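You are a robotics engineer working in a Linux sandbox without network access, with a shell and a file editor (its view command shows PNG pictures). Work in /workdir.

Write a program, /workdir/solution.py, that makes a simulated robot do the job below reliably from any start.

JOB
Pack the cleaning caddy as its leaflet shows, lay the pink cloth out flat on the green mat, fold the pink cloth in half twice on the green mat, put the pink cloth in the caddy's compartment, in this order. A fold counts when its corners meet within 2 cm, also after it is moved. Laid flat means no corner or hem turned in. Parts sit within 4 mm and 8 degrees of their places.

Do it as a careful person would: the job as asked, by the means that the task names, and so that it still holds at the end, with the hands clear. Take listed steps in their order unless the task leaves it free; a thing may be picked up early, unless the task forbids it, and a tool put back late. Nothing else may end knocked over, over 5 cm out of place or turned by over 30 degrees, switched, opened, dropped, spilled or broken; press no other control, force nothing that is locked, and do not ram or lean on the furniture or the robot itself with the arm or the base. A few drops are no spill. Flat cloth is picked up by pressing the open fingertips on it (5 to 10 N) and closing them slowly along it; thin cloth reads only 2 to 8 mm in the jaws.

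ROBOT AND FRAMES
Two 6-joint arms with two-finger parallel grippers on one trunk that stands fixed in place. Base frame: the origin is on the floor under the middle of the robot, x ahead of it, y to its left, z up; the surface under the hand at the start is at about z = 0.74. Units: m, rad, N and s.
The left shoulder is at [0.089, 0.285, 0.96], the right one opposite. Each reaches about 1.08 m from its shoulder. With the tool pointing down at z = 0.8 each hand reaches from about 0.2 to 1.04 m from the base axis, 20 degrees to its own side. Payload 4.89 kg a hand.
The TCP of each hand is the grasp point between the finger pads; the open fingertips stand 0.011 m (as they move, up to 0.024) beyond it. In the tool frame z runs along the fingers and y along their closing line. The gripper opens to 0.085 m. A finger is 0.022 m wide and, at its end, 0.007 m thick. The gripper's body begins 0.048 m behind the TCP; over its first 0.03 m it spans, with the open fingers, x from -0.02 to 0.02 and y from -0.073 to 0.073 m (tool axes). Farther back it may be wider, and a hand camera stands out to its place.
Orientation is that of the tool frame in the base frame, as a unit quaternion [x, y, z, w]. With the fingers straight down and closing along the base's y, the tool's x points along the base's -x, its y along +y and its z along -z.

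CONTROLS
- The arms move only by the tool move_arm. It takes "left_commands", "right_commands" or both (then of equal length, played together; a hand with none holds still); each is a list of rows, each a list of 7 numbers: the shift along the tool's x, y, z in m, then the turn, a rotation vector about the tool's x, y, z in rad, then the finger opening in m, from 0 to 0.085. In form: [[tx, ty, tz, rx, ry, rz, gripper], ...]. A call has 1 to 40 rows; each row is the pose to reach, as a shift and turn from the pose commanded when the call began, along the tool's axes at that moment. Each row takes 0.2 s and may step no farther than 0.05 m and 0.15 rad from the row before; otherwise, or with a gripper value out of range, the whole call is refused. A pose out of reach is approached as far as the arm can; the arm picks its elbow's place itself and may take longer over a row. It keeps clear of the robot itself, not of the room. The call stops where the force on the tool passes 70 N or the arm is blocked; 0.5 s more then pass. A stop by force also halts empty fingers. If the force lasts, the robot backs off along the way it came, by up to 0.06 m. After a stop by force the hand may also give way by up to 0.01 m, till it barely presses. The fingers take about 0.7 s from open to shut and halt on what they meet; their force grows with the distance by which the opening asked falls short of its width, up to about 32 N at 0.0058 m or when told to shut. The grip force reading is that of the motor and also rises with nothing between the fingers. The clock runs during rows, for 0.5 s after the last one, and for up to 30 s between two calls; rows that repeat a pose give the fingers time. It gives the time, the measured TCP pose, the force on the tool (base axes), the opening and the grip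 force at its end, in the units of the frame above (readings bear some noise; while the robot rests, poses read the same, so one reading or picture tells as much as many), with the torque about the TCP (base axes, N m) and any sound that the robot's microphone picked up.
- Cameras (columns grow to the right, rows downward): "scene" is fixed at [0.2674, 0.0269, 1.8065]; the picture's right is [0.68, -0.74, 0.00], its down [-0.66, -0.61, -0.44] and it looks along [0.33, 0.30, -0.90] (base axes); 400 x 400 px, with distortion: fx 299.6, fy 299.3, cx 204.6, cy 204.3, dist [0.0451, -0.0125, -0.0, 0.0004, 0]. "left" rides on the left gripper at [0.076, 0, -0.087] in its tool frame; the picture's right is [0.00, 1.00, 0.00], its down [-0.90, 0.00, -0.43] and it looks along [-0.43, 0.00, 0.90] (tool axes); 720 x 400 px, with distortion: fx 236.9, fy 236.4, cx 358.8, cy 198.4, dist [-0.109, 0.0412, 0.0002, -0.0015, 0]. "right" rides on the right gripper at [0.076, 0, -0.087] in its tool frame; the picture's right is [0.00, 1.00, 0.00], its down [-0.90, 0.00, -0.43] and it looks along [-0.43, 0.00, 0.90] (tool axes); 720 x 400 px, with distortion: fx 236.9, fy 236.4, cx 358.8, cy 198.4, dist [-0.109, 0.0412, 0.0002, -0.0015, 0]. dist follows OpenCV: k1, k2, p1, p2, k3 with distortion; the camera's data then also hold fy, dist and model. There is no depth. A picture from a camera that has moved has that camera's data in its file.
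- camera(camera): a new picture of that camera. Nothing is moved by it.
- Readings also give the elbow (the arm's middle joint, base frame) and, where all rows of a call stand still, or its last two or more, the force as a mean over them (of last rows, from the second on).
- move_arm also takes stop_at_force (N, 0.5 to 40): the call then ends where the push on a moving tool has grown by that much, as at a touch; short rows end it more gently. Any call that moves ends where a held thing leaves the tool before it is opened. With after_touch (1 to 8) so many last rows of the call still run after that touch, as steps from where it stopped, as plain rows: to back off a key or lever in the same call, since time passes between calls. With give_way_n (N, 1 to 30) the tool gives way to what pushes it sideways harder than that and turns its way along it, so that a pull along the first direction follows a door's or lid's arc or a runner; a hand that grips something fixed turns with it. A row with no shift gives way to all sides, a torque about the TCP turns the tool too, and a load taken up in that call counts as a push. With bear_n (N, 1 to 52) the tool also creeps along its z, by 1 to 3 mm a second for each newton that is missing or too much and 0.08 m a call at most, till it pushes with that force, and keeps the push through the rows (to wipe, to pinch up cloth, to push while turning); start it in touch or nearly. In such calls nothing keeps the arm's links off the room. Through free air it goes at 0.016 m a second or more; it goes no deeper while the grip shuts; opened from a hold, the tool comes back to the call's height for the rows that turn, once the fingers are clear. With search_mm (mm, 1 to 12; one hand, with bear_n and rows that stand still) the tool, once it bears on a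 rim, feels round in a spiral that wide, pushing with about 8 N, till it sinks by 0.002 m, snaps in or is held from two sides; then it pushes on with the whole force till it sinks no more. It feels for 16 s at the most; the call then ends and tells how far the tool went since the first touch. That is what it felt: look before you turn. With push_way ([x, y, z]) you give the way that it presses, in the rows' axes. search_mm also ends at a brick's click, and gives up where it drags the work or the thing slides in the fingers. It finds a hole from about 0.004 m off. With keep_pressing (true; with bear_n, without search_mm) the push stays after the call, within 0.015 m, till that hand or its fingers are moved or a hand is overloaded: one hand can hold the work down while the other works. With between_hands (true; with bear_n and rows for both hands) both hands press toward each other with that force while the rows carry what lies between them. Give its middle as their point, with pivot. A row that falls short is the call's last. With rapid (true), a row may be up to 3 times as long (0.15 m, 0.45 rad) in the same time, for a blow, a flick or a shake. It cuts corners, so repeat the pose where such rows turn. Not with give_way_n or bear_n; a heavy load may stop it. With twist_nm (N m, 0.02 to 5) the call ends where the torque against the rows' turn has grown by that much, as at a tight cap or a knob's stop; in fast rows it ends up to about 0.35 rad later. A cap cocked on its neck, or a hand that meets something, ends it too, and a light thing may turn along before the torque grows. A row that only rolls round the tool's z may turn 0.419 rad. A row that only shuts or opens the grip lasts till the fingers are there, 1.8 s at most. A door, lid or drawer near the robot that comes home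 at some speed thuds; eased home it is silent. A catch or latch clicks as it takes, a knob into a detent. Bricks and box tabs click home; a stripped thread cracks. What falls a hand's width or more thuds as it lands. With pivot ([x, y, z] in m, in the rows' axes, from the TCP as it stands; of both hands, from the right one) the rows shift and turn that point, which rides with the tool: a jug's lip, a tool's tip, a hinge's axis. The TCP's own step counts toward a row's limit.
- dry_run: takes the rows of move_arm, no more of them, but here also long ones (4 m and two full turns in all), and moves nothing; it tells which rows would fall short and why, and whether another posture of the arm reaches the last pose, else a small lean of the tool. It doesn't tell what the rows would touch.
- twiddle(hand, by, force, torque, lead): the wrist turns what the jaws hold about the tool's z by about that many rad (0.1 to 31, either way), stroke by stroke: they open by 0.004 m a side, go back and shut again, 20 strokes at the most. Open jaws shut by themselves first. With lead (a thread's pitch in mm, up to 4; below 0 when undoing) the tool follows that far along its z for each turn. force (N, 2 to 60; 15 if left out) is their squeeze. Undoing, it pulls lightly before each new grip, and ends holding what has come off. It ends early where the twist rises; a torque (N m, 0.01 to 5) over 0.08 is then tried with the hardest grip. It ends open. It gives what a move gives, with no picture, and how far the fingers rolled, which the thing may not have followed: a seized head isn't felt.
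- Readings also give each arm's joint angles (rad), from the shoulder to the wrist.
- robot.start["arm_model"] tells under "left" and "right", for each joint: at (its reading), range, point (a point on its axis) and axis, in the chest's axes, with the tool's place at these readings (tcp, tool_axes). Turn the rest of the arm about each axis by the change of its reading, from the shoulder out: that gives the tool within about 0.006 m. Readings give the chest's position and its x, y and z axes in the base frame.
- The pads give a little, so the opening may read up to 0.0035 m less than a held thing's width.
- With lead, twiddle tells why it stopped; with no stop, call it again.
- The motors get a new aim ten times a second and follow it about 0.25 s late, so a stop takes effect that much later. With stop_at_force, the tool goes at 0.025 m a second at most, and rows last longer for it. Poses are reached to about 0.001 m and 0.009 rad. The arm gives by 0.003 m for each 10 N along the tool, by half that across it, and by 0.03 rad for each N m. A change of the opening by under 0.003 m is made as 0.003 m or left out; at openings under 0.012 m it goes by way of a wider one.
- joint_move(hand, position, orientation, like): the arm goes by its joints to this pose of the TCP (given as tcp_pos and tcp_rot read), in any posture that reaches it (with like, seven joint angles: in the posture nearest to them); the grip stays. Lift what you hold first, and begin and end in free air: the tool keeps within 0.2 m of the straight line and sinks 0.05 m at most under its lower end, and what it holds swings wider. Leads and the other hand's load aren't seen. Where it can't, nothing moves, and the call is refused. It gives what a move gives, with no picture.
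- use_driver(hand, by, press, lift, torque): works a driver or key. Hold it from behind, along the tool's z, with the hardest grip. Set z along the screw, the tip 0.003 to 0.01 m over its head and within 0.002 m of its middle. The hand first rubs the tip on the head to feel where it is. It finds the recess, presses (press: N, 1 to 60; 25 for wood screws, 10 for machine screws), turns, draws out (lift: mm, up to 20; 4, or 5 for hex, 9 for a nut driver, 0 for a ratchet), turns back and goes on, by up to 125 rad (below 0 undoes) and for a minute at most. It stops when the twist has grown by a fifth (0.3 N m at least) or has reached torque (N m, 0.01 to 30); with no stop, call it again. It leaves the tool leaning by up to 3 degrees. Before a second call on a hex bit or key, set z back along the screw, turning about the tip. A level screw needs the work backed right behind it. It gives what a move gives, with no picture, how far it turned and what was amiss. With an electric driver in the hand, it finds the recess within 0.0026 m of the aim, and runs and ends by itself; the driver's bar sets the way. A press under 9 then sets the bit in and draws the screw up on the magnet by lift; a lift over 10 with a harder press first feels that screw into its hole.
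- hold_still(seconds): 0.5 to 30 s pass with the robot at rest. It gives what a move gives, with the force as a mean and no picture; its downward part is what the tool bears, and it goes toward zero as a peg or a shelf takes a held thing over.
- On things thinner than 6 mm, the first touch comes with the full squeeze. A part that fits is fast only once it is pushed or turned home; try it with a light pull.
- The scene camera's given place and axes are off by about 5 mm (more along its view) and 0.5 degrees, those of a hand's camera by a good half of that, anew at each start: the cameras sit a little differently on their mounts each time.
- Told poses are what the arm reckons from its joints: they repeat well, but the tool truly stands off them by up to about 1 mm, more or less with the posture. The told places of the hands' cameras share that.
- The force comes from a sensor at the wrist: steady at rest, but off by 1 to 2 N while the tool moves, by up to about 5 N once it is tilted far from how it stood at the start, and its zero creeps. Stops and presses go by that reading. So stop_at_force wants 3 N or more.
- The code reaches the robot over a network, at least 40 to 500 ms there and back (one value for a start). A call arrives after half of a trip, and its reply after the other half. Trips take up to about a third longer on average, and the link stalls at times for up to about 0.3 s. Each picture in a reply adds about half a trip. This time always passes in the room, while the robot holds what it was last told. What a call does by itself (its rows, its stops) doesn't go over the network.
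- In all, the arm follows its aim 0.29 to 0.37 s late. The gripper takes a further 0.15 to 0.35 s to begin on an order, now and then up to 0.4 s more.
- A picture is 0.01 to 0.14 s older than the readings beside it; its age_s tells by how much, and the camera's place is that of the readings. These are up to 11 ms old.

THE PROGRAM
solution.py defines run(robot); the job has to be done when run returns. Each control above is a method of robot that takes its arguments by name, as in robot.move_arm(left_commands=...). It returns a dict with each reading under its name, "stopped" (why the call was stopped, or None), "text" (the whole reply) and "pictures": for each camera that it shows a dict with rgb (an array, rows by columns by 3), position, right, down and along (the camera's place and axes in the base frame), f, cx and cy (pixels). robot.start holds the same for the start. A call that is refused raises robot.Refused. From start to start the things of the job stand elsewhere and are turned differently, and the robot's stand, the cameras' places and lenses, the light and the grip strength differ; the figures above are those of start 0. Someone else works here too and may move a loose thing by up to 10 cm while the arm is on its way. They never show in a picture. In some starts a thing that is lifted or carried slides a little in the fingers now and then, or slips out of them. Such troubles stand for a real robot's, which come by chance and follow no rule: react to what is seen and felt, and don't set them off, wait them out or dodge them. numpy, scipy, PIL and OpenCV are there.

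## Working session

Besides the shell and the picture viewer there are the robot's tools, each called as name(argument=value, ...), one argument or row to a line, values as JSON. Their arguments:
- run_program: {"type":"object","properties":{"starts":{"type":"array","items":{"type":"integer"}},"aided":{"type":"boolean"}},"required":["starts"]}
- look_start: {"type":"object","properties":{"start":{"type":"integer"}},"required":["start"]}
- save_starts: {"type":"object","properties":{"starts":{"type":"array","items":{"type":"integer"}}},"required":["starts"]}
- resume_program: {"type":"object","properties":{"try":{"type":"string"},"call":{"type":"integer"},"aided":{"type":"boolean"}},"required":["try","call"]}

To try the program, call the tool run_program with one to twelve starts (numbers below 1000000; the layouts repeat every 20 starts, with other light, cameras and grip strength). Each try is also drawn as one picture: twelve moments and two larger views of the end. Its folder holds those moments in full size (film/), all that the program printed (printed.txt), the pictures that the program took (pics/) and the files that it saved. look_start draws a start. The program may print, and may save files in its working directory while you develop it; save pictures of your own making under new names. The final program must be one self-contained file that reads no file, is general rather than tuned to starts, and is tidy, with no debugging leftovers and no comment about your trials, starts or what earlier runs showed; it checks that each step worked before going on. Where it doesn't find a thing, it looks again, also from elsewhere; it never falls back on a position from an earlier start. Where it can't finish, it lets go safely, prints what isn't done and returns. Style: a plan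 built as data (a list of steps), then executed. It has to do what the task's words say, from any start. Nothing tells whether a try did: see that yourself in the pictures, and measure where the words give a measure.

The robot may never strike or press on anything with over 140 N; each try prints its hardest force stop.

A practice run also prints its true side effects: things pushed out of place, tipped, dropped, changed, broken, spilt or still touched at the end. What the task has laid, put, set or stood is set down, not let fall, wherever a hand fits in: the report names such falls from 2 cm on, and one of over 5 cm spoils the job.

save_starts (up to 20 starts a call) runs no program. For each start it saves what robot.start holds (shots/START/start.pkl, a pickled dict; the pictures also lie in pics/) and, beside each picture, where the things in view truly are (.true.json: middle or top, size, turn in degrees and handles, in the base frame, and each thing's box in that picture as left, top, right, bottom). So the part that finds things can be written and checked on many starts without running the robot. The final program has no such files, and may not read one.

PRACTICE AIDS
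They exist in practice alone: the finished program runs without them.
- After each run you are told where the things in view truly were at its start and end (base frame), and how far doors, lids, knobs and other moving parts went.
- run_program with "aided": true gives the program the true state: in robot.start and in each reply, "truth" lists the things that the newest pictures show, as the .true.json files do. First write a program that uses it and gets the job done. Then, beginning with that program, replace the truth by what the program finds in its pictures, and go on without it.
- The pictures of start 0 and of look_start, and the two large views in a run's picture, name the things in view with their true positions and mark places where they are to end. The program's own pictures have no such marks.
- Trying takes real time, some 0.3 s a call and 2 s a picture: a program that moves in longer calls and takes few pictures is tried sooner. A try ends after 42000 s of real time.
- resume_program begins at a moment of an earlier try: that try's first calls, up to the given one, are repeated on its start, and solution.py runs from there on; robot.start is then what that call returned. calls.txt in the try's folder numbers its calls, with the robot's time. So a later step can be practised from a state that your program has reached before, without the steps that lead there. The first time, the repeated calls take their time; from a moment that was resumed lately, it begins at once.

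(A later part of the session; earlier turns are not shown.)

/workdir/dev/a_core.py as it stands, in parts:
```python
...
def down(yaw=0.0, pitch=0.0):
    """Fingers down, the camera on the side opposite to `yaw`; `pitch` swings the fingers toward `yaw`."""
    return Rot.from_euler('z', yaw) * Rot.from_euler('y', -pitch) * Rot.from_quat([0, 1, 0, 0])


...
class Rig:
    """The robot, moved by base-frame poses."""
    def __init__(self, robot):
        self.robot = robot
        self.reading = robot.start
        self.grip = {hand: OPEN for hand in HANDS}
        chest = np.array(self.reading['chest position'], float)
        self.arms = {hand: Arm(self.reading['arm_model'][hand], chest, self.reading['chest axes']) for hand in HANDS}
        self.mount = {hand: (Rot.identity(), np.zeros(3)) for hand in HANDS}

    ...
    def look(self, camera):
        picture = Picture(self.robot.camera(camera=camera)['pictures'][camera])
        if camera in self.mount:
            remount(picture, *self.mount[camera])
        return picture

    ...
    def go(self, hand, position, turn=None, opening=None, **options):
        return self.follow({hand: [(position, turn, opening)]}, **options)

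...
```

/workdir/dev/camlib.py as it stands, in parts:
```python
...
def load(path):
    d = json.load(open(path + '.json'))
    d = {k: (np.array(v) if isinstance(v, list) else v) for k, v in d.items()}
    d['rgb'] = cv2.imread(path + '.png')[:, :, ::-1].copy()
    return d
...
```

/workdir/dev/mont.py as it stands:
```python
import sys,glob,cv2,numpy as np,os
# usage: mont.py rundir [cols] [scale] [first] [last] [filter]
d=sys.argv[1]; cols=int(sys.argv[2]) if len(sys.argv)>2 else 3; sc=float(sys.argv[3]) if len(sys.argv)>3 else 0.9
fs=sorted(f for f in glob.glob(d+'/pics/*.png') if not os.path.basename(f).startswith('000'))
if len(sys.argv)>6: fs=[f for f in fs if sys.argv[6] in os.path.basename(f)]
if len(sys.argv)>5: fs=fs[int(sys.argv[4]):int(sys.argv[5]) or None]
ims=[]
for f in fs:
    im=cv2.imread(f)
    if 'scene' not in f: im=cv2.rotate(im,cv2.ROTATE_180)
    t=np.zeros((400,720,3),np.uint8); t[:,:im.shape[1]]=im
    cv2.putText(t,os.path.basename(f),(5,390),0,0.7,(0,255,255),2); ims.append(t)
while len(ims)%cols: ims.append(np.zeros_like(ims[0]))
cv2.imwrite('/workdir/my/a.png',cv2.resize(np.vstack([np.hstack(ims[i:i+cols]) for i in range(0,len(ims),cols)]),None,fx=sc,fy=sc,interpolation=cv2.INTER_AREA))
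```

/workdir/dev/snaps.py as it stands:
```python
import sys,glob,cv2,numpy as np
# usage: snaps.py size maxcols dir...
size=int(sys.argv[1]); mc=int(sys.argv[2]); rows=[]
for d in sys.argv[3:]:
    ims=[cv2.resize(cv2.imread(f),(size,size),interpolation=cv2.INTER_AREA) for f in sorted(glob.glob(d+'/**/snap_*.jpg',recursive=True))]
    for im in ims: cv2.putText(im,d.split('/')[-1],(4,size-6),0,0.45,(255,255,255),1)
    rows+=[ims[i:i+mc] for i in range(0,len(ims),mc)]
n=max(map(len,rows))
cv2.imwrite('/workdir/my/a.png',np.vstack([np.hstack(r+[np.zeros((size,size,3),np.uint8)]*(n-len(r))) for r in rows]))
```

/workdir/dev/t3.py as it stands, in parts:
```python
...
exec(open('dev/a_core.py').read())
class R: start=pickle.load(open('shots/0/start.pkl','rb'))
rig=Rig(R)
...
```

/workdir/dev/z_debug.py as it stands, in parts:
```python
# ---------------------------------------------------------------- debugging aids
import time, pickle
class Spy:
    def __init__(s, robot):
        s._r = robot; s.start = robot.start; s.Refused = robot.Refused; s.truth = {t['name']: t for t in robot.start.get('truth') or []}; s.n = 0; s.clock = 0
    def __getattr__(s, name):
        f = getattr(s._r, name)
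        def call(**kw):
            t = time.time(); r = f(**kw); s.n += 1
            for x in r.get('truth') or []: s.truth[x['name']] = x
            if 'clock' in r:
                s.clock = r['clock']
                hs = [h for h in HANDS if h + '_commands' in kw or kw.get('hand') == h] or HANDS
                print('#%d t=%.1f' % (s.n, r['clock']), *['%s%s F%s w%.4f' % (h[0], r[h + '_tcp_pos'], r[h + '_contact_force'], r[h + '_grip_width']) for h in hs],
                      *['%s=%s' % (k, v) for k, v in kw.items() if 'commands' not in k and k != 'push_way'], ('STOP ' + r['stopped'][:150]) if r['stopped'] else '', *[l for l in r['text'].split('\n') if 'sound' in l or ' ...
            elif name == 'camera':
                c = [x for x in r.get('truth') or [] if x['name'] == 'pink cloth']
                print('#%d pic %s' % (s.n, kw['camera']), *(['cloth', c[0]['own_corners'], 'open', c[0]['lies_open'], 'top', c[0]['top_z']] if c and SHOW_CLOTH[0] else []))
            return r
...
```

run_program(
  starts=[19,11,14,39],
  aided=true,
)

```text
start 19: the program ran to its end; ended at 82 s after 28 calls; force stops 0; side effects: none; picture: runs/007_start19/film.png
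truly, at the start (base frame, m): alcohol bottle middle [0.504, 0.42, 0.789], turned -70.0 degrees; contact cleaner can middle [0.488, 0.181, 0.792], turned -43.0 degrees; swab tube middle [0.46, 0.535, 0.785], turned 162.0 degrees; flux pen middle [0.483, 0.339, 0.799], turned -90.0 degrees; grease pot middle [0.463, 0.277, 0.765], turned -107.0 degrees; solder tube middle [0.44, 0.449, 0.783], turned -91.0 degrees; pink cloth middle [0.655, -0.044, 0.758], its own corners [[0.617, -0.074, 0.741], [0.6, 0.005, 0.75], [0.568, -0.04, 0.752], [0.794, -0.105, 0.753]], 25% lying open; green mat top [0.748, -0.062, 0.74], turned 90.0 degrees; caddy's compartment top [0.66, 0.323, 0.745], turned 90.0 degrees; direction contact pad middle [0.473, -0.3, 0.75], turned -90.0 degrees; cleaning caddy middle [0.66, 0.385, 0.755], turned -90.0 degrees; menu key middle [0.723, -0.265, 0.747], turned -90.0 degrees; direction key middle [0.663, -0.315, 0.747], turned -90.0 degrees; front shell middle [0.563, -0.365, 0.752], turned -90.0 degrees; menu key middle [0.723, -0.315, 0.747], turned -90.0 degrees; button contact pad middle [0.473, -0.375, 0.75], turned -90.0 degrees
truly, at the end (base frame, m): alcohol bottle middle [0.504, 0.42, 0.789], turned -70.0 degrees; contact cleaner can middle [0.488, 0.181, 0.792], turned -43.0 degrees; swab tube middle [0.46, 0.535, 0.785], turned 162.0 degrees; flux pen middle [0.483, 0.339, 0.799], turned -90.0 degrees; grease pot middle [0.463, 0.277, 0.765], turned -107.0 degrees; solder tube middle [0.44, 0.449, 0.783], turned -91.0 degrees; pink cloth middle [0.589, -0.022, 0.744], its own corners [[0.735, 0.115, 0.743], [0.448, 0.121, 0.744], [0.513, -0.103, 0.741], [0.728, -0.168, 0.741]], 84% lying open; green mat top [0.748, -0.062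, 0.74], turned 90.0 degrees; caddy's compartment top [0.66, 0.323, 0.745], turned 90.0 degrees; direction contact pad middle [0.473, -0.3, 0.75], turned -90.0 degrees; button contact pad middle [0.473, -0.375, 0.75], turned -90.0 degrees; front shell middle [0.563, -0.365, 0.752], turned -90.0 degrees; menu contact pad middle [0.473, -0.445, 0.75], turned -90.0 degrees; direction key middle [0.663, -0.315, 0.747], turned -90.0 degrees; menu key middle [0.723, -0.315, 0.747], turned -90.0 degrees; menu key middle [0.723, -0.265, 0.747], turned -90.0 degrees
794, -0.105, 0.753]] open 0.25 top 0.792
#4 t=7.4 l[0.45, 0.2502, 1.0299] F[0.2, -0.5, 0.1] w0.0851  (7s)
#5 t=10.9 r[0.7788, -0.1005, 0.7751] F[0.3, -0.1, 0.1] w0.0365  (13s)
#6 t=19.3 r[0.7794, -0.1008, 0.7639] F[0.0, -1.4, 6.8] w0.0019 bear_n=7  (89s)
#7 t=21.2 l[0.3103, 0.3698, 1.1498] F[-0.2, 0.1, -0.3] w0.0851  (16s)
#8 t=29.3 r[0.55, -0.2703, 0.807] F[0.2, -0.4, 0.3] w0.0019  (69s)
#9 t=32.2 l[0.5195, 0.0404, 1.0488] F[0.0, -0.1, -0.1] w0.0851  (26s)
#10 pic left cloth [[0.501, -0.129, 0.744], [0.628, 0.042, 0.742], [0.555, -0.078, 0.742], [0.551, -0.284, 0.799]] open 0.37 top 0.816
#11 t=36.6 l[0.5239, -0.0405, 0.7753] F[0.4, -0.1, -0.1] w0.0358  (32s)
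#12 t=40.9 l[0.5247, -0.041, 0.7664] F[0.6, -0.3, 6.5] w0.0045 bear_n=7  (39s)
#13 t=45.0 l[0.7506, 0.0938, 1.0347] F[0.0, -0.3, 0.0] w0.0038 r[0.75, -0.1349, 1.0401] F[-0.3, -0.4, 0.3] w0.0019  (40s)
#14 pic scene cloth [[0.725, -0.089, 0.773], [0.726, 0.143, 0.839], [0.739, 0.061, 0.985], [0.752, -0.148, 1.032]] open 0.15 top 1.049
#15 t=48.8 l[0.4399, 0.0948, 0.7861] F[0.7, -0.1, 0.0] w0.0038 r[0.4406, -0.1334, 0.7845] F[0.5, -0.4, 0.1] w0.0019  (38s)
#16 t=50.5 l[0.44, 0.0946, 0.7858] F[0.2, -0.1, 0.2] w0.0400  (14s)
#17 t=52.4 l[0.4395, 0.0945, 0.8659] F[0.0, 0.4, -0.1] w0.0851  (15s)
#18 t=55.2 l[0.5902, 0.0596, 1.0496] F[0.0, 0.4, -0.4] w0.0851  (20s)
#19 pic left cloth [[0.683, -0.09, 0.741], [0.589, 0.087, 0.741], [0.444, 0.056, 0.741], [0.443, -0.146, 0.776]] open 0.73 top 0.793
#20 t=58.3 l[0.6665, -0.071, 0.7751] F[0.2, 0.1, -0.1] w0.0355  (21s)
#21 t=66.5 l[0.6669, -0.0716, 0.7658] F[-1.1, 0.7, 6.2] w0.0029 bear_n=7  (73s)
#22 t=71.3 l[0.4089, 0.1009, 1.0456] F[0.5, -0.6, 0.0] w0.0029 r[0.4103, -0.1413, 1.0504] F[0.5, 0.3, 0.0] w0.0019  (49s)
#23 pic scene cloth [[0.427, 0.118, 1.019], [0.409, 0.095, 0.775], [0.435, -0.161, 0.82], [0.419, -0.151, 1.042]] open 0.17 top 1.059
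#24 t=75.6 l[0.7092, 0.0989, 0.7716] F[0.2, 0.1, 0.4] w0.0029 r[0.7091, -0.1405, 0.7711] F[0.2, 0.0, 0.1] w0.0019  (40s)
#25 t=77.3 l[0.7091, 0.0989, 0.7715] F[0.1, 0.1, -0.1] w0.0400 r[0.7093, -0.1404, 0.7712] F[0.0, -0.2, 0.0] w0.0400  (11s)
#26 t=79.2 l[0.7092, 0.0986, 0.8515] F[0.0, -0.5, 0.0] w0.0851 r[0.7084, -0.1397, 0.8507] F[0.1, -0.4, -0.2] w0.0848  (8s)
#27 t=82.0 l[0.5705, 0.0008, 1.0805] F[0.4, -0.3, -0.1] w0.0851 r[0.4505, -0.2919, 1.0289] F[0.7, -0.3, -0.2] w0.0848  (5s)
#28 pic left cloth [[0.735, 0.115, 0.743], [0.448, 0.121, 0.744], [0.513, -0.103, 0.741], [0.728, -0.168, 0.741]] open 0.84 top 0.766

start 11: the program ran to its end; ended at 95 s after 28 calls; force stops 0; side effects: none; picture: runs/007_start11/film.png
truly, at the start (base frame, m): alcohol bottle middle [0.492, 0.388, 0.789], turned -75.0 degrees; contact cleaner can middle [0.512, 0.208, 0.792], turned 35.0 degrees; swab tube middle [0.554, 0.534, 0.785], turned 160.0 degrees; flux pen middle [0.533, 0.339, 0.799], turned -90.0 degrees; grease pot middle [0.483, 0.542, 0.765], turned -143.0 degrees; solder tube middle [0.534, 0.463, 0.783], turned -18.0 degrees; pink cloth middle [0.699, 0.017, 0.759], its own corners [[0.676, -0.008, 0.741], [0.634, 0.041, 0.763], [0.62, 0.032, 0.764], [0.797, -0.08, 0.741]], 25% lying open; green mat top [0.798, -0.062, 0.74], turned 90.0 degrees; caddy's compartment top [0.71, 0.323, 0.745], turned 90.0 degrees; cleaning caddy middle [0.71, 0.385, 0.755], turned -90.0 degrees; direction contact pad middle [0.523, -0.3, 0.75], turned -90.0 degrees; direction key middle [0.713, -0.315, 0.747], turned -90.0 degrees; menu key middle [0.773, -0.265, 0.747], turned -90.0 degrees; front shell middle [0.613, -0.365, 0.752], turned -90.0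 degrees; button contact pad middle [0.523, -0.375, 0.75], turned -90.0 degrees; menu key middle [0.773, -0.315, 0.747], turned -90.0 degrees
truly, at the end (base frame, m): alcohol bottle middle [0.492, 0.388, 0.789], turned -75.0 degrees; contact cleaner can middle [0.512, 0.208, 0.792], turned 35.0 degrees; swab tube middle [0.554, 0.534, 0.785], turned 160.0 degrees; flux pen middle [0.533, 0.339, 0.799], turned -90.0 degrees; grease pot middle [0.483, 0.542, 0.765], turned -143.0 degrees; solder tube middle [0.534, 0.463, 0.783], turned -18.0 degrees; pink cloth middle [0.582, 0.084, 0.747], its own corners [[0.789, 0.1, 0.741], [0.51, 0.056, 0.741], [0.432, 0.115, 0.679], [0.579, 0.058, 0.741]], 48% lying open; green mat top [0.798, -0.062, 0.74], turned 90.0 degrees; caddy's compartment top [0.71, 0.323, 0.745], turned 90.0 degrees; direction contact pad middle [0.523, -0.3, 0.75], turned -90.0 degrees; button contact pad middle [0.523, -0.375, 0.75], turned -90.0 degrees; front shell middle [0.613, -0.365, 0.752], turned -90.0 degrees; menu contact pad middle [0.523, -0.445, 0.75], turned -90.0 degrees; direction key middle [0.713, -0.315, 0.747], turned -90.0 degrees; menu key middle [0.773, -0.315, 0.747], turned -90.0 degrees; menu key middle [0.773, -0.265, 0.747], turned -90.0 degrees
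, 0.764], [0.797, -0.08, 0.741]] open 0.25 top 0.803
#4 t=8.9 l[0.4994, 0.2498, 1.0293] F[0.1, 0.0, 0.1] w0.0853  (10s)
#5 t=12.7 r[0.7893, -0.0618, 0.7752] F[0.0, 0.3, 0.3] w0.0359  (11s)
#6 t=21.1 r[0.7895, -0.0622, 0.7653] F[0.6, 0.6, 7.7] w0.0008 bear_n=7  (97s)
#7 t=23.3 l[0.3595, 0.3689, 1.1506] F[-0.2, 0.1, -0.1] w0.0853  (23s)
#8 t=31.6 r[0.5998, -0.2693, 0.8088] F[-0.5, 0.1, 0.0] w0.0003  (23s)
#9 t=34.7 l[0.5686, 0.0398, 1.0488] F[-0.7, 0.3, 0.0] w0.0853  (6s)
#10 pic left cloth [[0.676, -0.008, 0.741], [0.633, 0.042, 0.763], [0.621, 0.033, 0.763], [0.813, -0.075, 0.741]] open 0.25 top 0.785
#11 t=38.7 l[0.8064, -0.0478, 0.7758] F[-0.4, 0.5, 0.0] w0.0367  (9s)
#12 t=47.5 l[0.8071, -0.0478, 0.7658] F[-0.9, 0.9, 7.2] w0.0041 bear_n=7  (74s)
#13 t=52.2 l[0.8002, 0.1304, 1.0368] F[-0.8, 0.7, -0.4] w0.0032 r[0.7998, -0.1705, 1.0389] F[-0.6, 0.1, 0.2] w0.0003  (30s)
#14 pic scene cloth [[0.802, 0.043, 0.755], [0.701, 0.117, 0.745], [0.816, 0.086, 0.797], [0.806, 0.119, 1.003]] open 0.16 top 1.024
#15 t=56.8 l[0.4897, 0.1293, 0.786] F[-0.3, 0.1, 0.3] w0.0032 r[0.4903, -0.1692, 0.7862] F[0.4, 0.0, 0.5] w0.0003  (26s)
#16 t=58.8 l[0.4896, 0.1293, 0.7859] F[-0.4, 0.6, 0.2] w0.0405  (10s)
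#17 t=61.1 l[0.4899, 0.1295, 0.8653] F[-0.3, 0.8, 0.0] w0.0853  (8s)
#18 t=64.3 l[0.6403, 0.0609, 1.0493] F[-0.4, 0.2, -0.1] w0.0853  (8s)
#19 pic left cloth [[0.736, 0.028, 0.741], [0.652, 0.109, 0.743], [0.687, 0.064, 0.741], [0.481, 0.11, 0.763]] open 0.38 top 0.791
#20 t=68.0 l[0.7256, 0.0549, 0.7751] F[0.0, 0.5, 0.6] w0.0359  (8s)
#21 t=76.8 l[0.7255, 0.0547, 0.7649] F[-0.2, 1.4, 6.6] w0.0032 bear_n=7  (64s)
#22 t=82.3 l[0.4608, 0.0998, 1.0478] F[0.2, 0.4, -0.5] w0.0027 r[0.4581, -0.1398, 1.0497] F[0.0, 0.2, 0.1] w0.0003  (46s)
#23 pic scene cloth [[0.489, 0.11, 1.027], [0.453, 0.052, 0.777], [0.488, 0.074, 0.741], [0.501, 0.097, 0.811]] open 0.13 top 1.035
#24 t=87.4 l[0.7594, 0.1012, 0.7714] F[-0.9, 0.2, 0.4] w0.0027 r[0.7589, -0.1397, 0.77] F[-0.4, -0.1, 0.3] w0.0003  (37s)
#25 t=89.4 l[0.7591, 0.1012, 0.7714] F[-0.9, 0.3, 0.1] w0.0400 r[0.7588, -0.1397, 0.7701] F[-0.3, -0.1, 0.2] w0.0405  (15s)
#26 t=91.6 l[0.7593, 0.1007, 0.8514] F[-0.5, 0.1, -0.8] w0.0853 r[0.7595, -0.1393, 0.8505] F[-0.2, 0.2, -0.3] w0.0848  (7s)
#27 t=94.4 l[0.6201, -0.0005, 1.0804] F[0.1, 0.7, -0.6] w0.0853 r[0.4987, -0.2901, 1.0282] F[0.1, -0.2, 0.2] w0.0848  (6s)
#28 pic left cloth [[0.789, 0.1, 0.741], [0.51, 0.056, 0.741], [0.432, 0.115, 0.679], [0.579, 0.058, 0.741]] open 0.48 top 0.765

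start 14: the program ran to its end; ended at 72 s after 27 calls; force stops 0; side effects: none; picture: runs/007_start14/film.png
truly, at the start (base frame, m): alcohol bottle middle [0.412, 0.552, 0.789], turned 103.0 degrees; contact cleaner can middle [0.381, 0.339, 0.792], turned 46.0 degrees; swab tube middle [0.448, 0.398, 0.785], turned -54.0 degrees; flux pen middle [0.433, 0.489, 0.799], turned -90.0 degrees; grease pot middle [0.406, 0.65, 0.765], turned -48.0 degrees; solder tube middle [0.468, 0.685, 0.783], turned -115.0 degrees; pink cloth middle [0.66, 0.127, 0.759], its own corners [[0.642, 0.097, 0.741], [0.584, 0.138, 0.771], [0.593, 0.128, 0.77], [0.778, 0.08, 0.741]], 24% lying open; green mat top [0.698, 0.088, 0.74], turned 90.0 degrees; caddy's compartment top [0.61, 0.473, 0.745], turned 90.0 degrees; menu key middle [0.673, -0.115, 0.747], turned -90.0 degrees; direction key middle [0.613, -0.165, 0.747], turned -90.0 degrees; menu key middle [0.673, -0.165, 0.747], turned -90.0 degrees; direction contact pad middle [0.423, -0.15, 0.75], turned -90.0 degrees; front shell middle [0.513, -0.215, 0.752], turned -90.0 degrees; cleaning caddy middle [0.61, 0.535, 0.755], turned -90.0 degrees; button contact pad middle [0.423, -0.225, 0.75], turned -90.0 degrees
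truly, at the end (base frame, m): alcohol bottle middle [0.412, 0.552, 0.789], turned 103.0 degrees; contact cleaner can middle [0.381, 0.339, 0.792], turned 46.0 degrees; swab tube middle [0.448, 0.398, 0.785], turned -54.0 degrees; flux pen middle [0.433, 0.489, 0.799], turned -90.0 degrees; grease pot middle [0.406, 0.65, 0.765], turned -48.0 degrees; solder tube middle [0.468, 0.685, 0.783], turned -115.0 degrees; pink cloth middle [0.517, 0.236, 0.747], its own corners [[0.407, 0.179, 0.741], [0.339, 0.249, 0.738], [0.619, 0.318, 0.741], [0.677, 0.218, 0.742]], 45% lying open; green mat top [0.698, 0.088, 0.74], turned 90.0 degrees; caddy's compartment top [0.61, 0.473, 0.745], turned 90.0 degrees; direction contact pad middle [0.423, -0.15, 0.75], turned -90.0 degrees; button contact pad middle [0.423, -0.225, 0.75], turned -90.0 degrees; front shell middle [0.513, -0.215, 0.752], turned -90.0 degrees; menu contact pad middle [0.423, -0.295, 0.75], turned -90.0 degrees; direction key middle [0.613, -0.165, 0.747], turned -90.0 degrees; menu key middle [0.673, -0.115, 0.747], turned -90.0 degrees; menu key middle [0.673, -0.165, 0.747], turned -90.0 degrees
852  (8s)
#3 pic left cloth [[0.642, 0.097, 0.741], [0.584, 0.138, 0.771], [0.593, 0.128, 0.77], [0.778, 0.08, 0.741]] open 0.24 top 0.813
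#4 t=8.3 l[0.7721, 0.132, 0.7739] F[0.4, 0.0, -0.1] w0.0355  (12s)
#5 t=12.2 l[0.7721, 0.131, 0.7679] F[0.6, -1.1, 6.6] w0.0056 bear_n=7  (53s)
#6 t=14.0 r[0.3496, -0.3196, 1.1008] F[-0.1, 0.4, 0.1] w0.0852  (27s)
#7 t=22.9 l[0.5004, 0.3806, 0.8083] F[-0.1, -0.2, 0.1] w0.0029  (86s)
#8 t=25.9 r[0.4716, 0.0698, 1.0491] F[-0.1, 0.0, 0.2] w0.0852  (32s)
#9 pic right cloth [[0.555, 0.164, 0.741], [0.498, 0.105, 0.746], [0.463, 0.377, 0.741], [0.53, 0.364, 0.756]] open 0.33 top 0.808
#10 t=29.6 r[0.5693, 0.1706, 0.7749] F[0.3, 0.1, 0.3] w0.0364  (38s)
#11 t=34.4 r[0.5697, 0.1709, 0.766] F[-0.1, 0.3, 6.4] w0.0103 bear_n=7  (49s)
#12 t=38.5 l[0.7005, 0.2386, 1.0393] F[-0.4, 0.0, -0.6] w0.0029 r[0.6978, 0.0196, 1.0371] F[-0.4, 0.1, -0.2] w0.0100  (37s)
#13 pic scene cloth [[0.709, 0.011, 0.998], [0.716, 0.061, 0.757], [0.65, 0.294, 0.9], [0.734, 0.224, 0.99]] open 0.16 top 1.039
#14 t=42.2 l[0.3896, 0.2415, 0.7855] F[0.4, 0.0, 0.9] w0.0029 r[0.3899, 0.0218, 0.7861] F[0.7, 0.4, 0.1] w0.0100  (35s)
#15 t=43.8 r[0.3899, 0.0217, 0.7861] F[0.4, 0.5, -0.2] w0.0400  (15s)
#16 t=45.7 r[0.3898, 0.0217, 0.8663] F[0.1, 0.2, 0.2] w0.0852  (16s)
#17 t=48.7 r[0.5403, 0.05, 1.0491] F[-0.3, 0.3, -0.1] w0.0852  (27s)
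#18 pic right cloth [[0.408, -0.005, 0.745], [0.632, 0.08, 0.748], [0.469, 0.228, 0.741], [0.428, 0.227, 0.743]] open 0.61 top 0.785
#19 t=51.5 r[0.6136, 0.0839, 0.7748] F[0.0, 0.0, 0.5] w0.0364  (25s)
#20 t=55.6 r[0.6139, 0.0841, 0.7655] F[-0.4, 0.6, 8.0] w0.0000 bear_n=7  (41s)
#21 t=59.6 l[0.3594, 0.2495, 1.0493] F[0.0, -0.6, -0.3] w0.0029 r[0.3602, 0.01, 1.048] F[0.2, 0.3, -0.1] w0.0000  (42s)
#22 pic scene cloth [[0.312, 0.189, 0.781], [0.332, 0.25, 0.714], [0.318, 0.248, 0.912], [0.388, 0.218, 1.011]] open 0.12 top 1.048
#23 t=63.8 l[0.6608, 0.2486, 0.7746] F[-2.2, -0.1, 9.3] w0.0032 r[0.6596, 0.0102, 0.771] F[0.2, 0.9, -0.2] w0.0000  (34s)
#24 t=67.0 l[0.6629, 0.2492, 0.7764] F[0.0, 0.2, -0.1] w0.0400 r[0.6591, 0.0105, 0.7707] F[0.2, 0.4, 0.3] w0.0400  (23s)
#25 t=68.8 l[0.6606, 0.2491, 0.8516] F[-0.1, -0.2, 0.0] w0.0852 r[0.6592, 0.0102, 0.8505] F[0.0, 0.0, -0.4] w0.0852  (8s)
#26 t=71.3 l[0.5181, 0.15, 1.0796] F[0.0, -0.1, 0.5] w0.0852 r[0.3992, -0.1389, 1.0297] F[0.3, 0.6, 0.4] w0.0852  (4s)
#27 pic left cloth [[0.407, 0.179, 0.741], [0.339, 0.249, 0.738], [0.619, 0.318, 0.741], [0.677, 0.218, 0.742]] open 0.45 top 0.773

start 39: the program ran to its end; ended at 86 s after 28 calls; force stops 0; side effects: none; picture: runs/007_start39/film.png
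truly, at the start (base frame, m): alcohol bottle middle [0.504, 0.42, 0.789], turned -70.0 degrees; contact cleaner can middle [0.488, 0.181, 0.792], turned -43.0 degrees; swab tube middle [0.46, 0.535, 0.785], turned 162.0 degrees; flux pen middle [0.483, 0.339, 0.799], turned -90.0 degrees; grease pot middle [0.463, 0.277, 0.765], turned -107.0 degrees; solder tube middle [0.44, 0.449, 0.783], turned -91.0 degrees; pink cloth middle [0.655, -0.044, 0.758], its own corners [[0.617, -0.074, 0.741], [0.6, 0.005, 0.75], [0.568, -0.04, 0.752], [0.794, -0.105, 0.753]], 25% lying open; green mat top [0.748, -0.062, 0.74], turned 90.0 degrees; caddy's compartment top [0.66, 0.323, 0.745], turned 90.0 degrees; cleaning caddy middle [0.66, 0.385, 0.755], turned -90.0 degrees; direction contact pad middle [0.473, -0.3, 0.75], turned -90.0 degrees; menu key middle [0.723, -0.265, 0.747], turned -90.0 degrees; direction key middle [0.663, -0.315, 0.747], turned -90.0 degrees; menu key middle [0.723, -0.315, 0.747], turned -90.0 degrees
truly, at the end (base frame, m): alcohol bottle middle [0.504, 0.42, 0.789], turned -70.0 degrees; contact cleaner can middle [0.499, 0.119, 0.759], turned 10.0 degrees; swab tube middle [0.46, 0.535, 0.785], turned 162.0 degrees; flux pen middle [0.483, 0.339, 0.799], turned -90.0 degrees; grease pot middle [0.463, 0.277, 0.765], turned -107.0 degrees; solder tube middle [0.44, 0.449, 0.783], turned -91.0 degrees; pink cloth middle [0.62, 0.001, 0.747], its own corners [[0.671, 0.113, 0.741], [0.533, 0.163, 0.744], [0.502, -0.105, 0.741], [0.711, -0.164, 0.743]], 69% lying open; green mat top [0.748, -0.062, 0.74], turned 90.0 degrees; caddy's compartment top [0.66, 0.323, 0.745], turned 90.0 degrees; direction contact pad middle [0.473, -0.3,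 0.75], turned -90.0 degrees; button contact pad middle [0.473, -0.375, 0.75], turned -90.0 degrees; front shell middle [0.563, -0.365, 0.752], turned -90.0 degrees; menu contact pad middle [0.473, -0.445, 0.75], turned -90.0 degrees; direction key middle [0.663, -0.315, 0.747], turned -90.0 degrees; menu key middle [0.723, -0.265, 0.747], turned -90.0 degrees; menu key middle [0.723, -0.315, 0.747], turned -90.0 degrees
.105, 0.753]] open 0.25 top 0.792
#4 t=7.7 l[0.4499, 0.2502, 1.0288] F[0.0, -0.2, -0.1] w0.0851  (8s)
#5 t=11.0 r[0.7737, -0.1017, 0.7736] F[0.5, 0.1, 0.8] w0.0363  (11s)
#6 t=19.6 r[0.7744, -0.1013, 0.7641] F[-0.4, -0.6, 7.2] w0.0030 bear_n=7  (97s)
#7 t=21.5 l[0.3098, 0.37, 1.1494] F[0.2, 0.1, 0.3] w0.0851  (18s)
#8 t=29.5 r[0.55, -0.2692, 0.8091] F[-0.1, 0.3, 0.2] w0.0030  (75s)
#9 t=33.0 l[0.5202, 0.041, 1.0519] F[-0.2, 0.1, 0.0] w0.0851  (35s)
#10 pic left cloth [[0.496, -0.087, 0.741], [0.542, 0.093, 0.75], [0.513, -0.048, 0.743], [0.551, -0.284, 0.791]] open 0.36 top 0.813
#11 t=38.4 l[0.47, -0.0205, 0.7748] F[-0.1, 0.2, -0.1] w0.0359  (48s)
#12 t=46.8 l[0.4713, -0.0202, 0.7661] F[1.0, 0.9, 6.7] w0.0033 bear_n=7  (94s)
#13 t=51.0 l[0.7498, 0.1091, 1.0359] F[-0.3, 0.2, -0.3] w0.0030 r[0.7495, -0.1497, 1.0395] F[0.0, 0.2, 0.0] w0.0030  (45s)
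#14 pic scene cloth [[0.715, -0.062, 0.787], [0.789, 0.17, 0.896], [0.727, 0.061, 0.904], [0.752, -0.165, 1.022]] open 0.17 top 1.043
#15 t=54.6 l[0.4395, 0.1106, 0.7855] F[0.2, -0.1, 0.6] w0.0030 r[0.4397, -0.1489, 0.7859] F[-0.1, 0.1, -0.2] w0.0030  (40s)
#16 t=56.1 l[0.4398, 0.1106, 0.7855] F[0.1, -0.2, 0.2] w0.0396  (18s)
#17 t=57.9 l[0.4394, 0.1109, 0.8654] F[0.2, -0.3, -0.2] w0.0851  (22s)
#18 t=60.7 l[0.5901, 0.0615, 1.0503] F[-0.1, 0.1, -0.3] w0.0851  (26s)
#19 pic left cloth [[0.615, -0.083, 0.741], [0.524, 0.175, 0.742], [0.524, 0.058, 0.742], [0.443, -0.163, 0.768]] open 0.52 top 0.789
#20 t=63.4 l[0.602, -0.0055, 0.775] F[0.0, 0.1, 0.6] w0.0363  (26s)
#21 t=71.7 l[0.6028, -0.0055, 0.7657] F[-0.7, 1.4, 6.5] w0.0030 bear_n=7  (84s)
#22 t=75.5 l[0.4096, 0.1003, 1.0464] F[-0.1, -0.2, -0.1] w0.0030 r[0.4098, -0.1403, 1.0496] F[0.5, -0.1, 0.3] w0.0030  (42s)
#23 pic scene cloth [[0.44, 0.093, 0.954], [0.411, 0.151, 0.835], [0.405, -0.133, 0.804], [0.421, -0.151, 1.031]] open 0.14 top 1.053
#24 t=79.6 l[0.7098, 0.0986, 0.7716] F[-0.1, -0.2, 0.7] w0.0030 r[0.7101, -0.1387, 0.7717] F[-0.4, -0.2, 0.0] w0.0030  (36s)
#25 t=81.1 l[0.7098, 0.0987, 0.7713] F[-0.2, -0.2, 0.5] w0.0396 r[0.7101, -0.1388, 0.7712] F[-0.6, -0.3, 0.0] w0.0400  (12s)
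#26 t=82.9 l[0.7098, 0.0985, 0.8517] F[-0.1, -0.1, 0.1] w0.0851 r[0.7101, -0.1389, 0.8517] F[0.1, -0.6, -0.6] w0.0851  (9s)
#27 t=85.3 l[0.5705, 0.0014, 1.0803] F[0.1, 0.2, -0.1] w0.0847 r[0.4479, -0.2896, 1.0278] F[0.2, 0.6, -0.5] w0.0851  (4s)
#28 pic left cloth [[0.671, 0.113, 0.741], [0.533, 0.163, 0.744], [0.502, -0.105, 0.741], [0.711, -0.164, 0.743]] open 0.69 top 0.775
```

```bash
cd /workdir; python3 dev/snaps.py 400 5 runs/007_*
```

```text
(no output)
```

View /workdir/my/a.png

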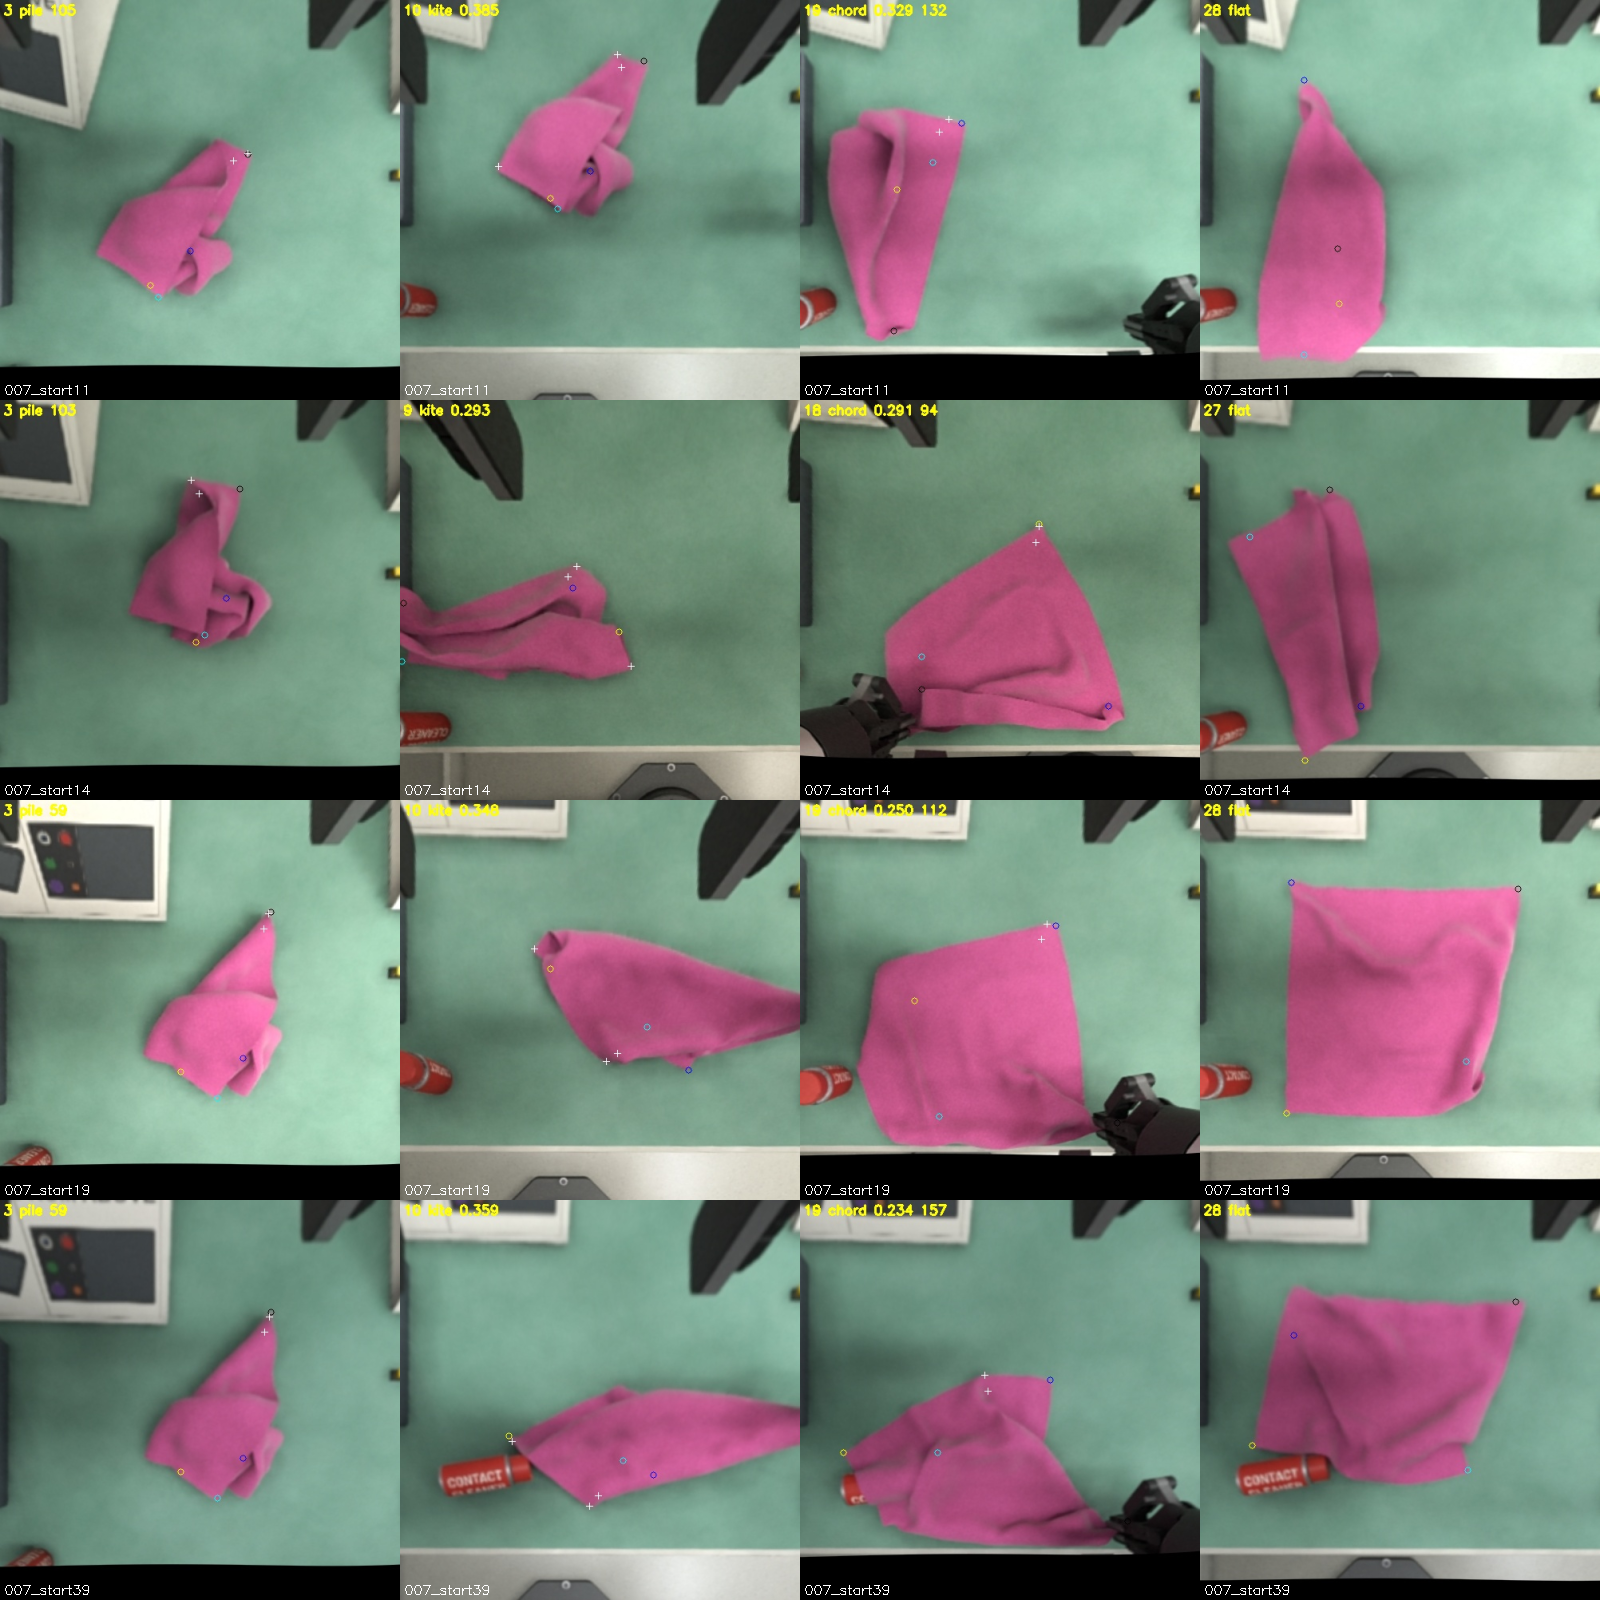

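```bash
cd /workdir; ls runs/007_start19/pics | grep png; python3 -c "
import cv2,glob,numpy as np
f=sorted(glob.glob('runs/007_start19/pics/*scene.png'))[1:]+sorted(glob.glob('runs/007_start39/pics/*scene.png'))[1:]
a=np.hstack([cv2.imread(x) for x in f])
g=sorted(glob.glob('runs/007_start19/pics/*left.png'))[-2:]
b=np.hstack([cv2.resize(cv2.rotate(cv2.imread(x),cv2.ROTATE_180)[120:400,160:560],(800,560),interpolation=cv2.INTER_CUBIC) for x in g])
cv2.imwrite('my/a.png',np.vstack([a,b]))"
```

```text
000_left.png
000_right.png
000_scene.png
003_left.png
013_left.png
019_scene.png
025_left.png
031_scene.png
037_left.png
```

View /workdir/my/a.png

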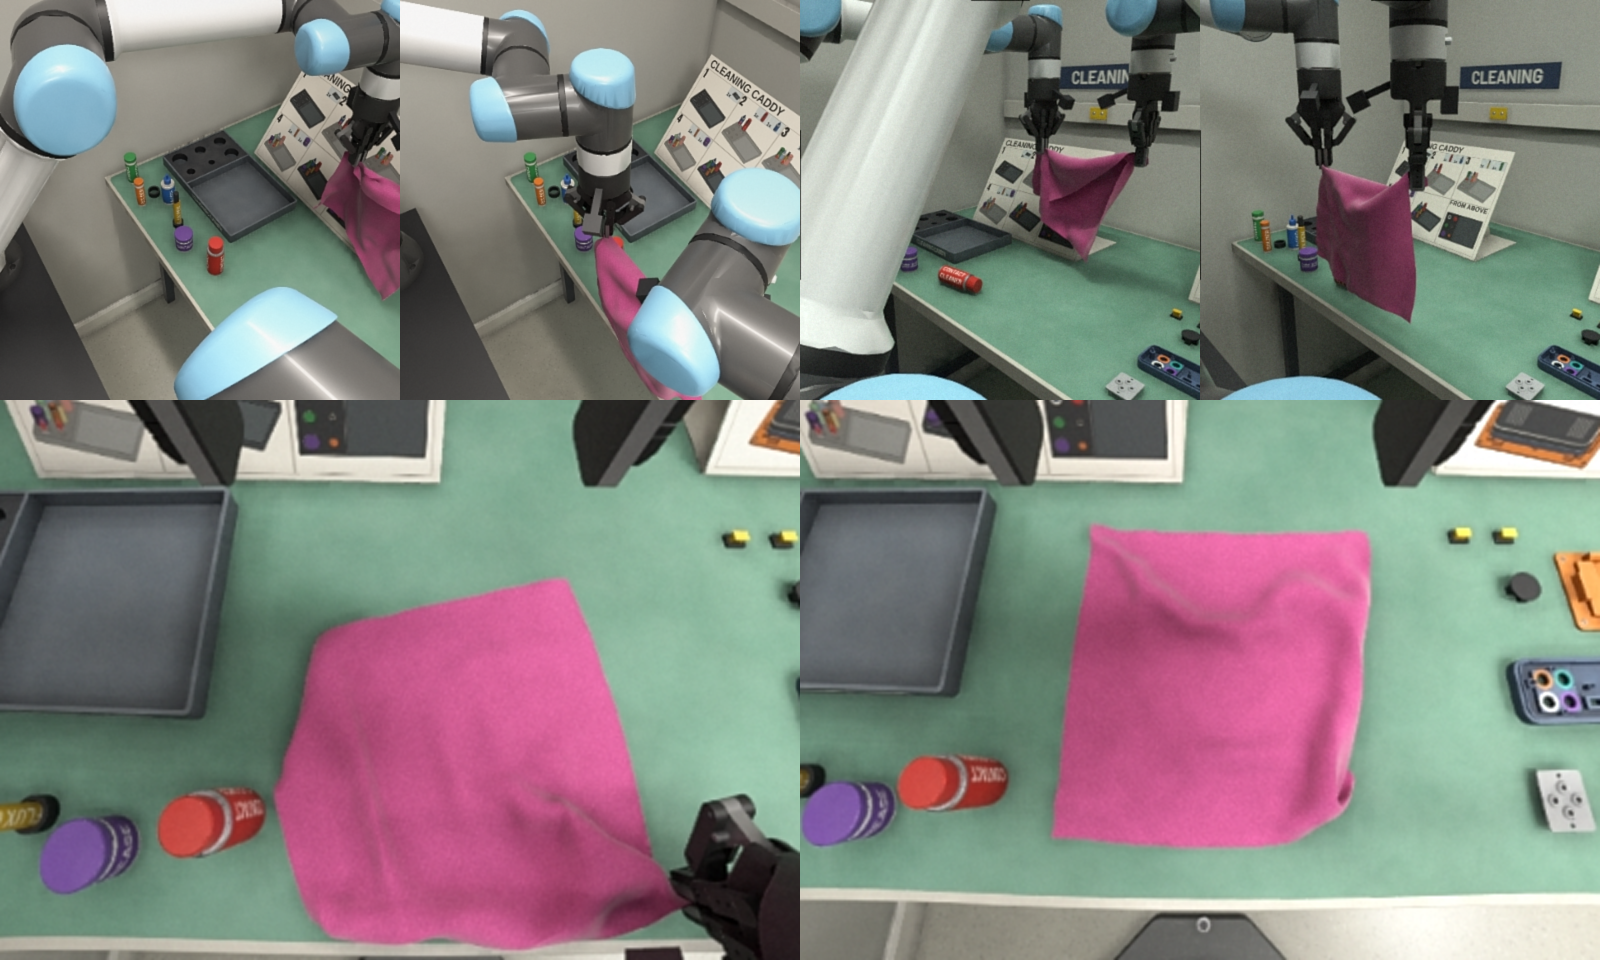

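```bash
cd /workdir; python3 - <<'EOF'
import pickle,re
d=pickle.load(open('shots/0/start.pkl','rb'))
s=open('dev/z_debug.py').read()
s=s.replace("import time, pickle\n","import time, pickle\nMODEL = %r\n_LOG = open('log.txt', 'w', buffering=1)\ndef log(*a): print(*a, file=_LOG)\n"%(d['arm_model'],))
s=s.replace("print('#","log('#")
s=s.replace("s.n = 0; s.clock = 0\n","s.n = 0; s.clock = 0\n        s.resumed = 'arm_model' not in s.start\n        if 'left_tcp_pos' not in s.start: s.start = s.hold_still(seconds=0.5)\n        s.start = dict(s.start); s.start.setdefault('arm_model', MODEL)\n")
open('dev/z_debug.py','w').write(s)
s=open('dev/e2.py').read()
open('dev/e_common.py','w').write(s[:s.index('def run')])
EOF
cat > dev/e3.py <<'EOF'
def run(robot):
    robot = Spy(robot); rig = Rig(robot)
    rig.go('left', [0.5, 0.25, 1.05], down())
    rig.go('right', [0.56, -0.14, 0.79], down(0.0, 0.0)); rig.look('right')
    rig.go('right', [0.53, -0.13, 0.80], down(1.4, 0.5)); rig.look('right')
    rig.go('right', [0.53, -0.13, 0.775], down(1.4, 0.6)); rig.look('right')
    rig.go('right', [0.53, -0.13, 0.83], down(1.4, 0.0)); rig.look('right')
EOF
cat dev/a_core.py dev/z_debug.py dev/e_common.py dev/e3.py > solution.py
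```

```text
(no output)
```

resume_program(
  try="runs/007_start19",
  call=28,
  aided=true,
)

```text
start 19: the program ran to its end; ended at 94 s after 9 calls; force stops 0; side effects: none; picture: runs/008_start19/film.png
truly, at the start (base frame, m): alcohol bottle middle [0.504, 0.42, 0.789], turned -70.0 degrees; contact cleaner can middle [0.488, 0.181, 0.792], turned -43.0 degrees; swab tube middle [0.46, 0.535, 0.785], turned 162.0 degrees; flux pen middle [0.483, 0.339, 0.799], turned -90.0 degrees; grease pot middle [0.463, 0.277, 0.765], turned -107.0 degrees; solder tube middle [0.44, 0.449, 0.783], turned -91.0 degrees; pink cloth middle [0.655, -0.044, 0.758], its own corners [[0.617, -0.074, 0.741], [0.6, 0.005, 0.75], [0.568, -0.04, 0.752], [0.794, -0.105, 0.753]], 25% lying open; green mat top [0.748, -0.062, 0.74], turned 90.0 degrees; caddy's compartment top [0.66, 0.323, 0.745], turned 90.0 degrees; direction contact pad middle [0.473, -0.3, 0.75], turned -90.0 degrees; cleaning caddy middle [0.66, 0.385, 0.755], turned -90.0 degrees; menu key middle [0.723, -0.265, 0.747], turned -90.0 degrees; direction key middle [0.663, -0.315, 0.747], turned -90.0 degrees; front shell middle [0.563, -0.365, 0.752], turned -90.0 degrees; menu key middle [0.723, -0.315, 0.747], turned -90.0 degrees; button contact pad middle [0.473, -0.375, 0.75], turned -90.0 degrees
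truly, at the end (base frame, m): alcohol bottle middle [0.504, 0.42, 0.789], turned -70.0 degrees; contact cleaner can middle [0.488, 0.181, 0.792], turned -43.0 degrees; swab tube middle [0.46, 0.535, 0.785], turned 162.0 degrees; flux pen middle [0.483, 0.339, 0.799], turned -90.0 degrees; grease pot middle [0.463, 0.277, 0.765], turned -107.0 degrees; solder tube middle [0.44, 0.449, 0.783], turned -91.0 degrees; pink cloth middle [0.589, -0.022, 0.744], its own corners [[0.735, 0.115, 0.743], [0.448, 0.121, 0.744], [0.513, -0.103, 0.741], [0.728, -0.168, 0.741]], 84% lying open; green mat top [0.748, -0.062, 0.74], turned 90.0 degrees; caddy's compartment top [0.66, 0.323, 0.745], turned 90.0 degrees; direction contact pad middle [0.473, -0.3, 0.75], turned -90.0 degrees; direction key middle [0.663, -0.315, 0.747], turned -90.0 degrees; menu key middle [0.723, -0.265, 0.747], turned -90.0 degrees; front shell middle [0.563, -0.365, 0.752], turned -90.0 degrees; button contact pad middle [0.473, -0.375, 0.75], turned -90.0 degrees; menu key middle [0.723, -0.315, 0.747], turned -90.0 degrees; menu contact pad middle [0.473, -0.445, 0.75], turned -90.0 degrees
```

```bash
cd /workdir; d=$(ls -d runs/* | tail -1); ls $d; cat $d/log.txt; python3 dev/mont.py $d 2 1.2 -4 0
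```

```text
calls.txt
film
film.png
log.txt
pics
printed.txt
solution.py
#1 t=84.2 l[0.5005, 0.2495, 1.0492] F[0.4, -0.6, -0.1] w0.0851  (4s)
#2 t=86.5 r[0.5587, -0.1407, 0.7894] F[0.4, -0.5, 0.0] w0.0848  (4s)
#3 pic right cloth [[0.735, 0.115, 0.743], [0.448, 0.121, 0.744], [0.513, -0.103, 0.741], [0.728, -0.168, 0.741]] open 0.84 top 0.766
#4 t=89.8 r[0.5302, -0.1298, 0.7998] F[1.7, 0.5, -3.0] w0.0848  (7s)
#5 pic right cloth [[0.735, 0.115, 0.743], [0.448, 0.121, 0.744], [0.513, -0.103, 0.741], [0.728, -0.168, 0.741]] open 0.84 top 0.766
#6 t=91.2 r[0.5303, -0.13, 0.7747] F[2.3, 0.8, -2.5] w0.0848  (2s)
#7 pic right cloth [[0.735, 0.115, 0.743], [0.448, 0.121, 0.744], [0.513, -0.103, 0.741], [0.728, -0.168, 0.741]] open 0.84 top 0.766
#8 t=93.4 r[0.5295, -0.1299, 0.8308] F[0.2, 0.1, -0.5] w0.0848  (4s)
#9 pic right cloth [[0.735, 0.115, 0.743], [0.448, 0.121, 0.744], [0.513, -0.103, 0.741], [0.728, -0.168, 0.741]] open 0.84 top 0.766
```

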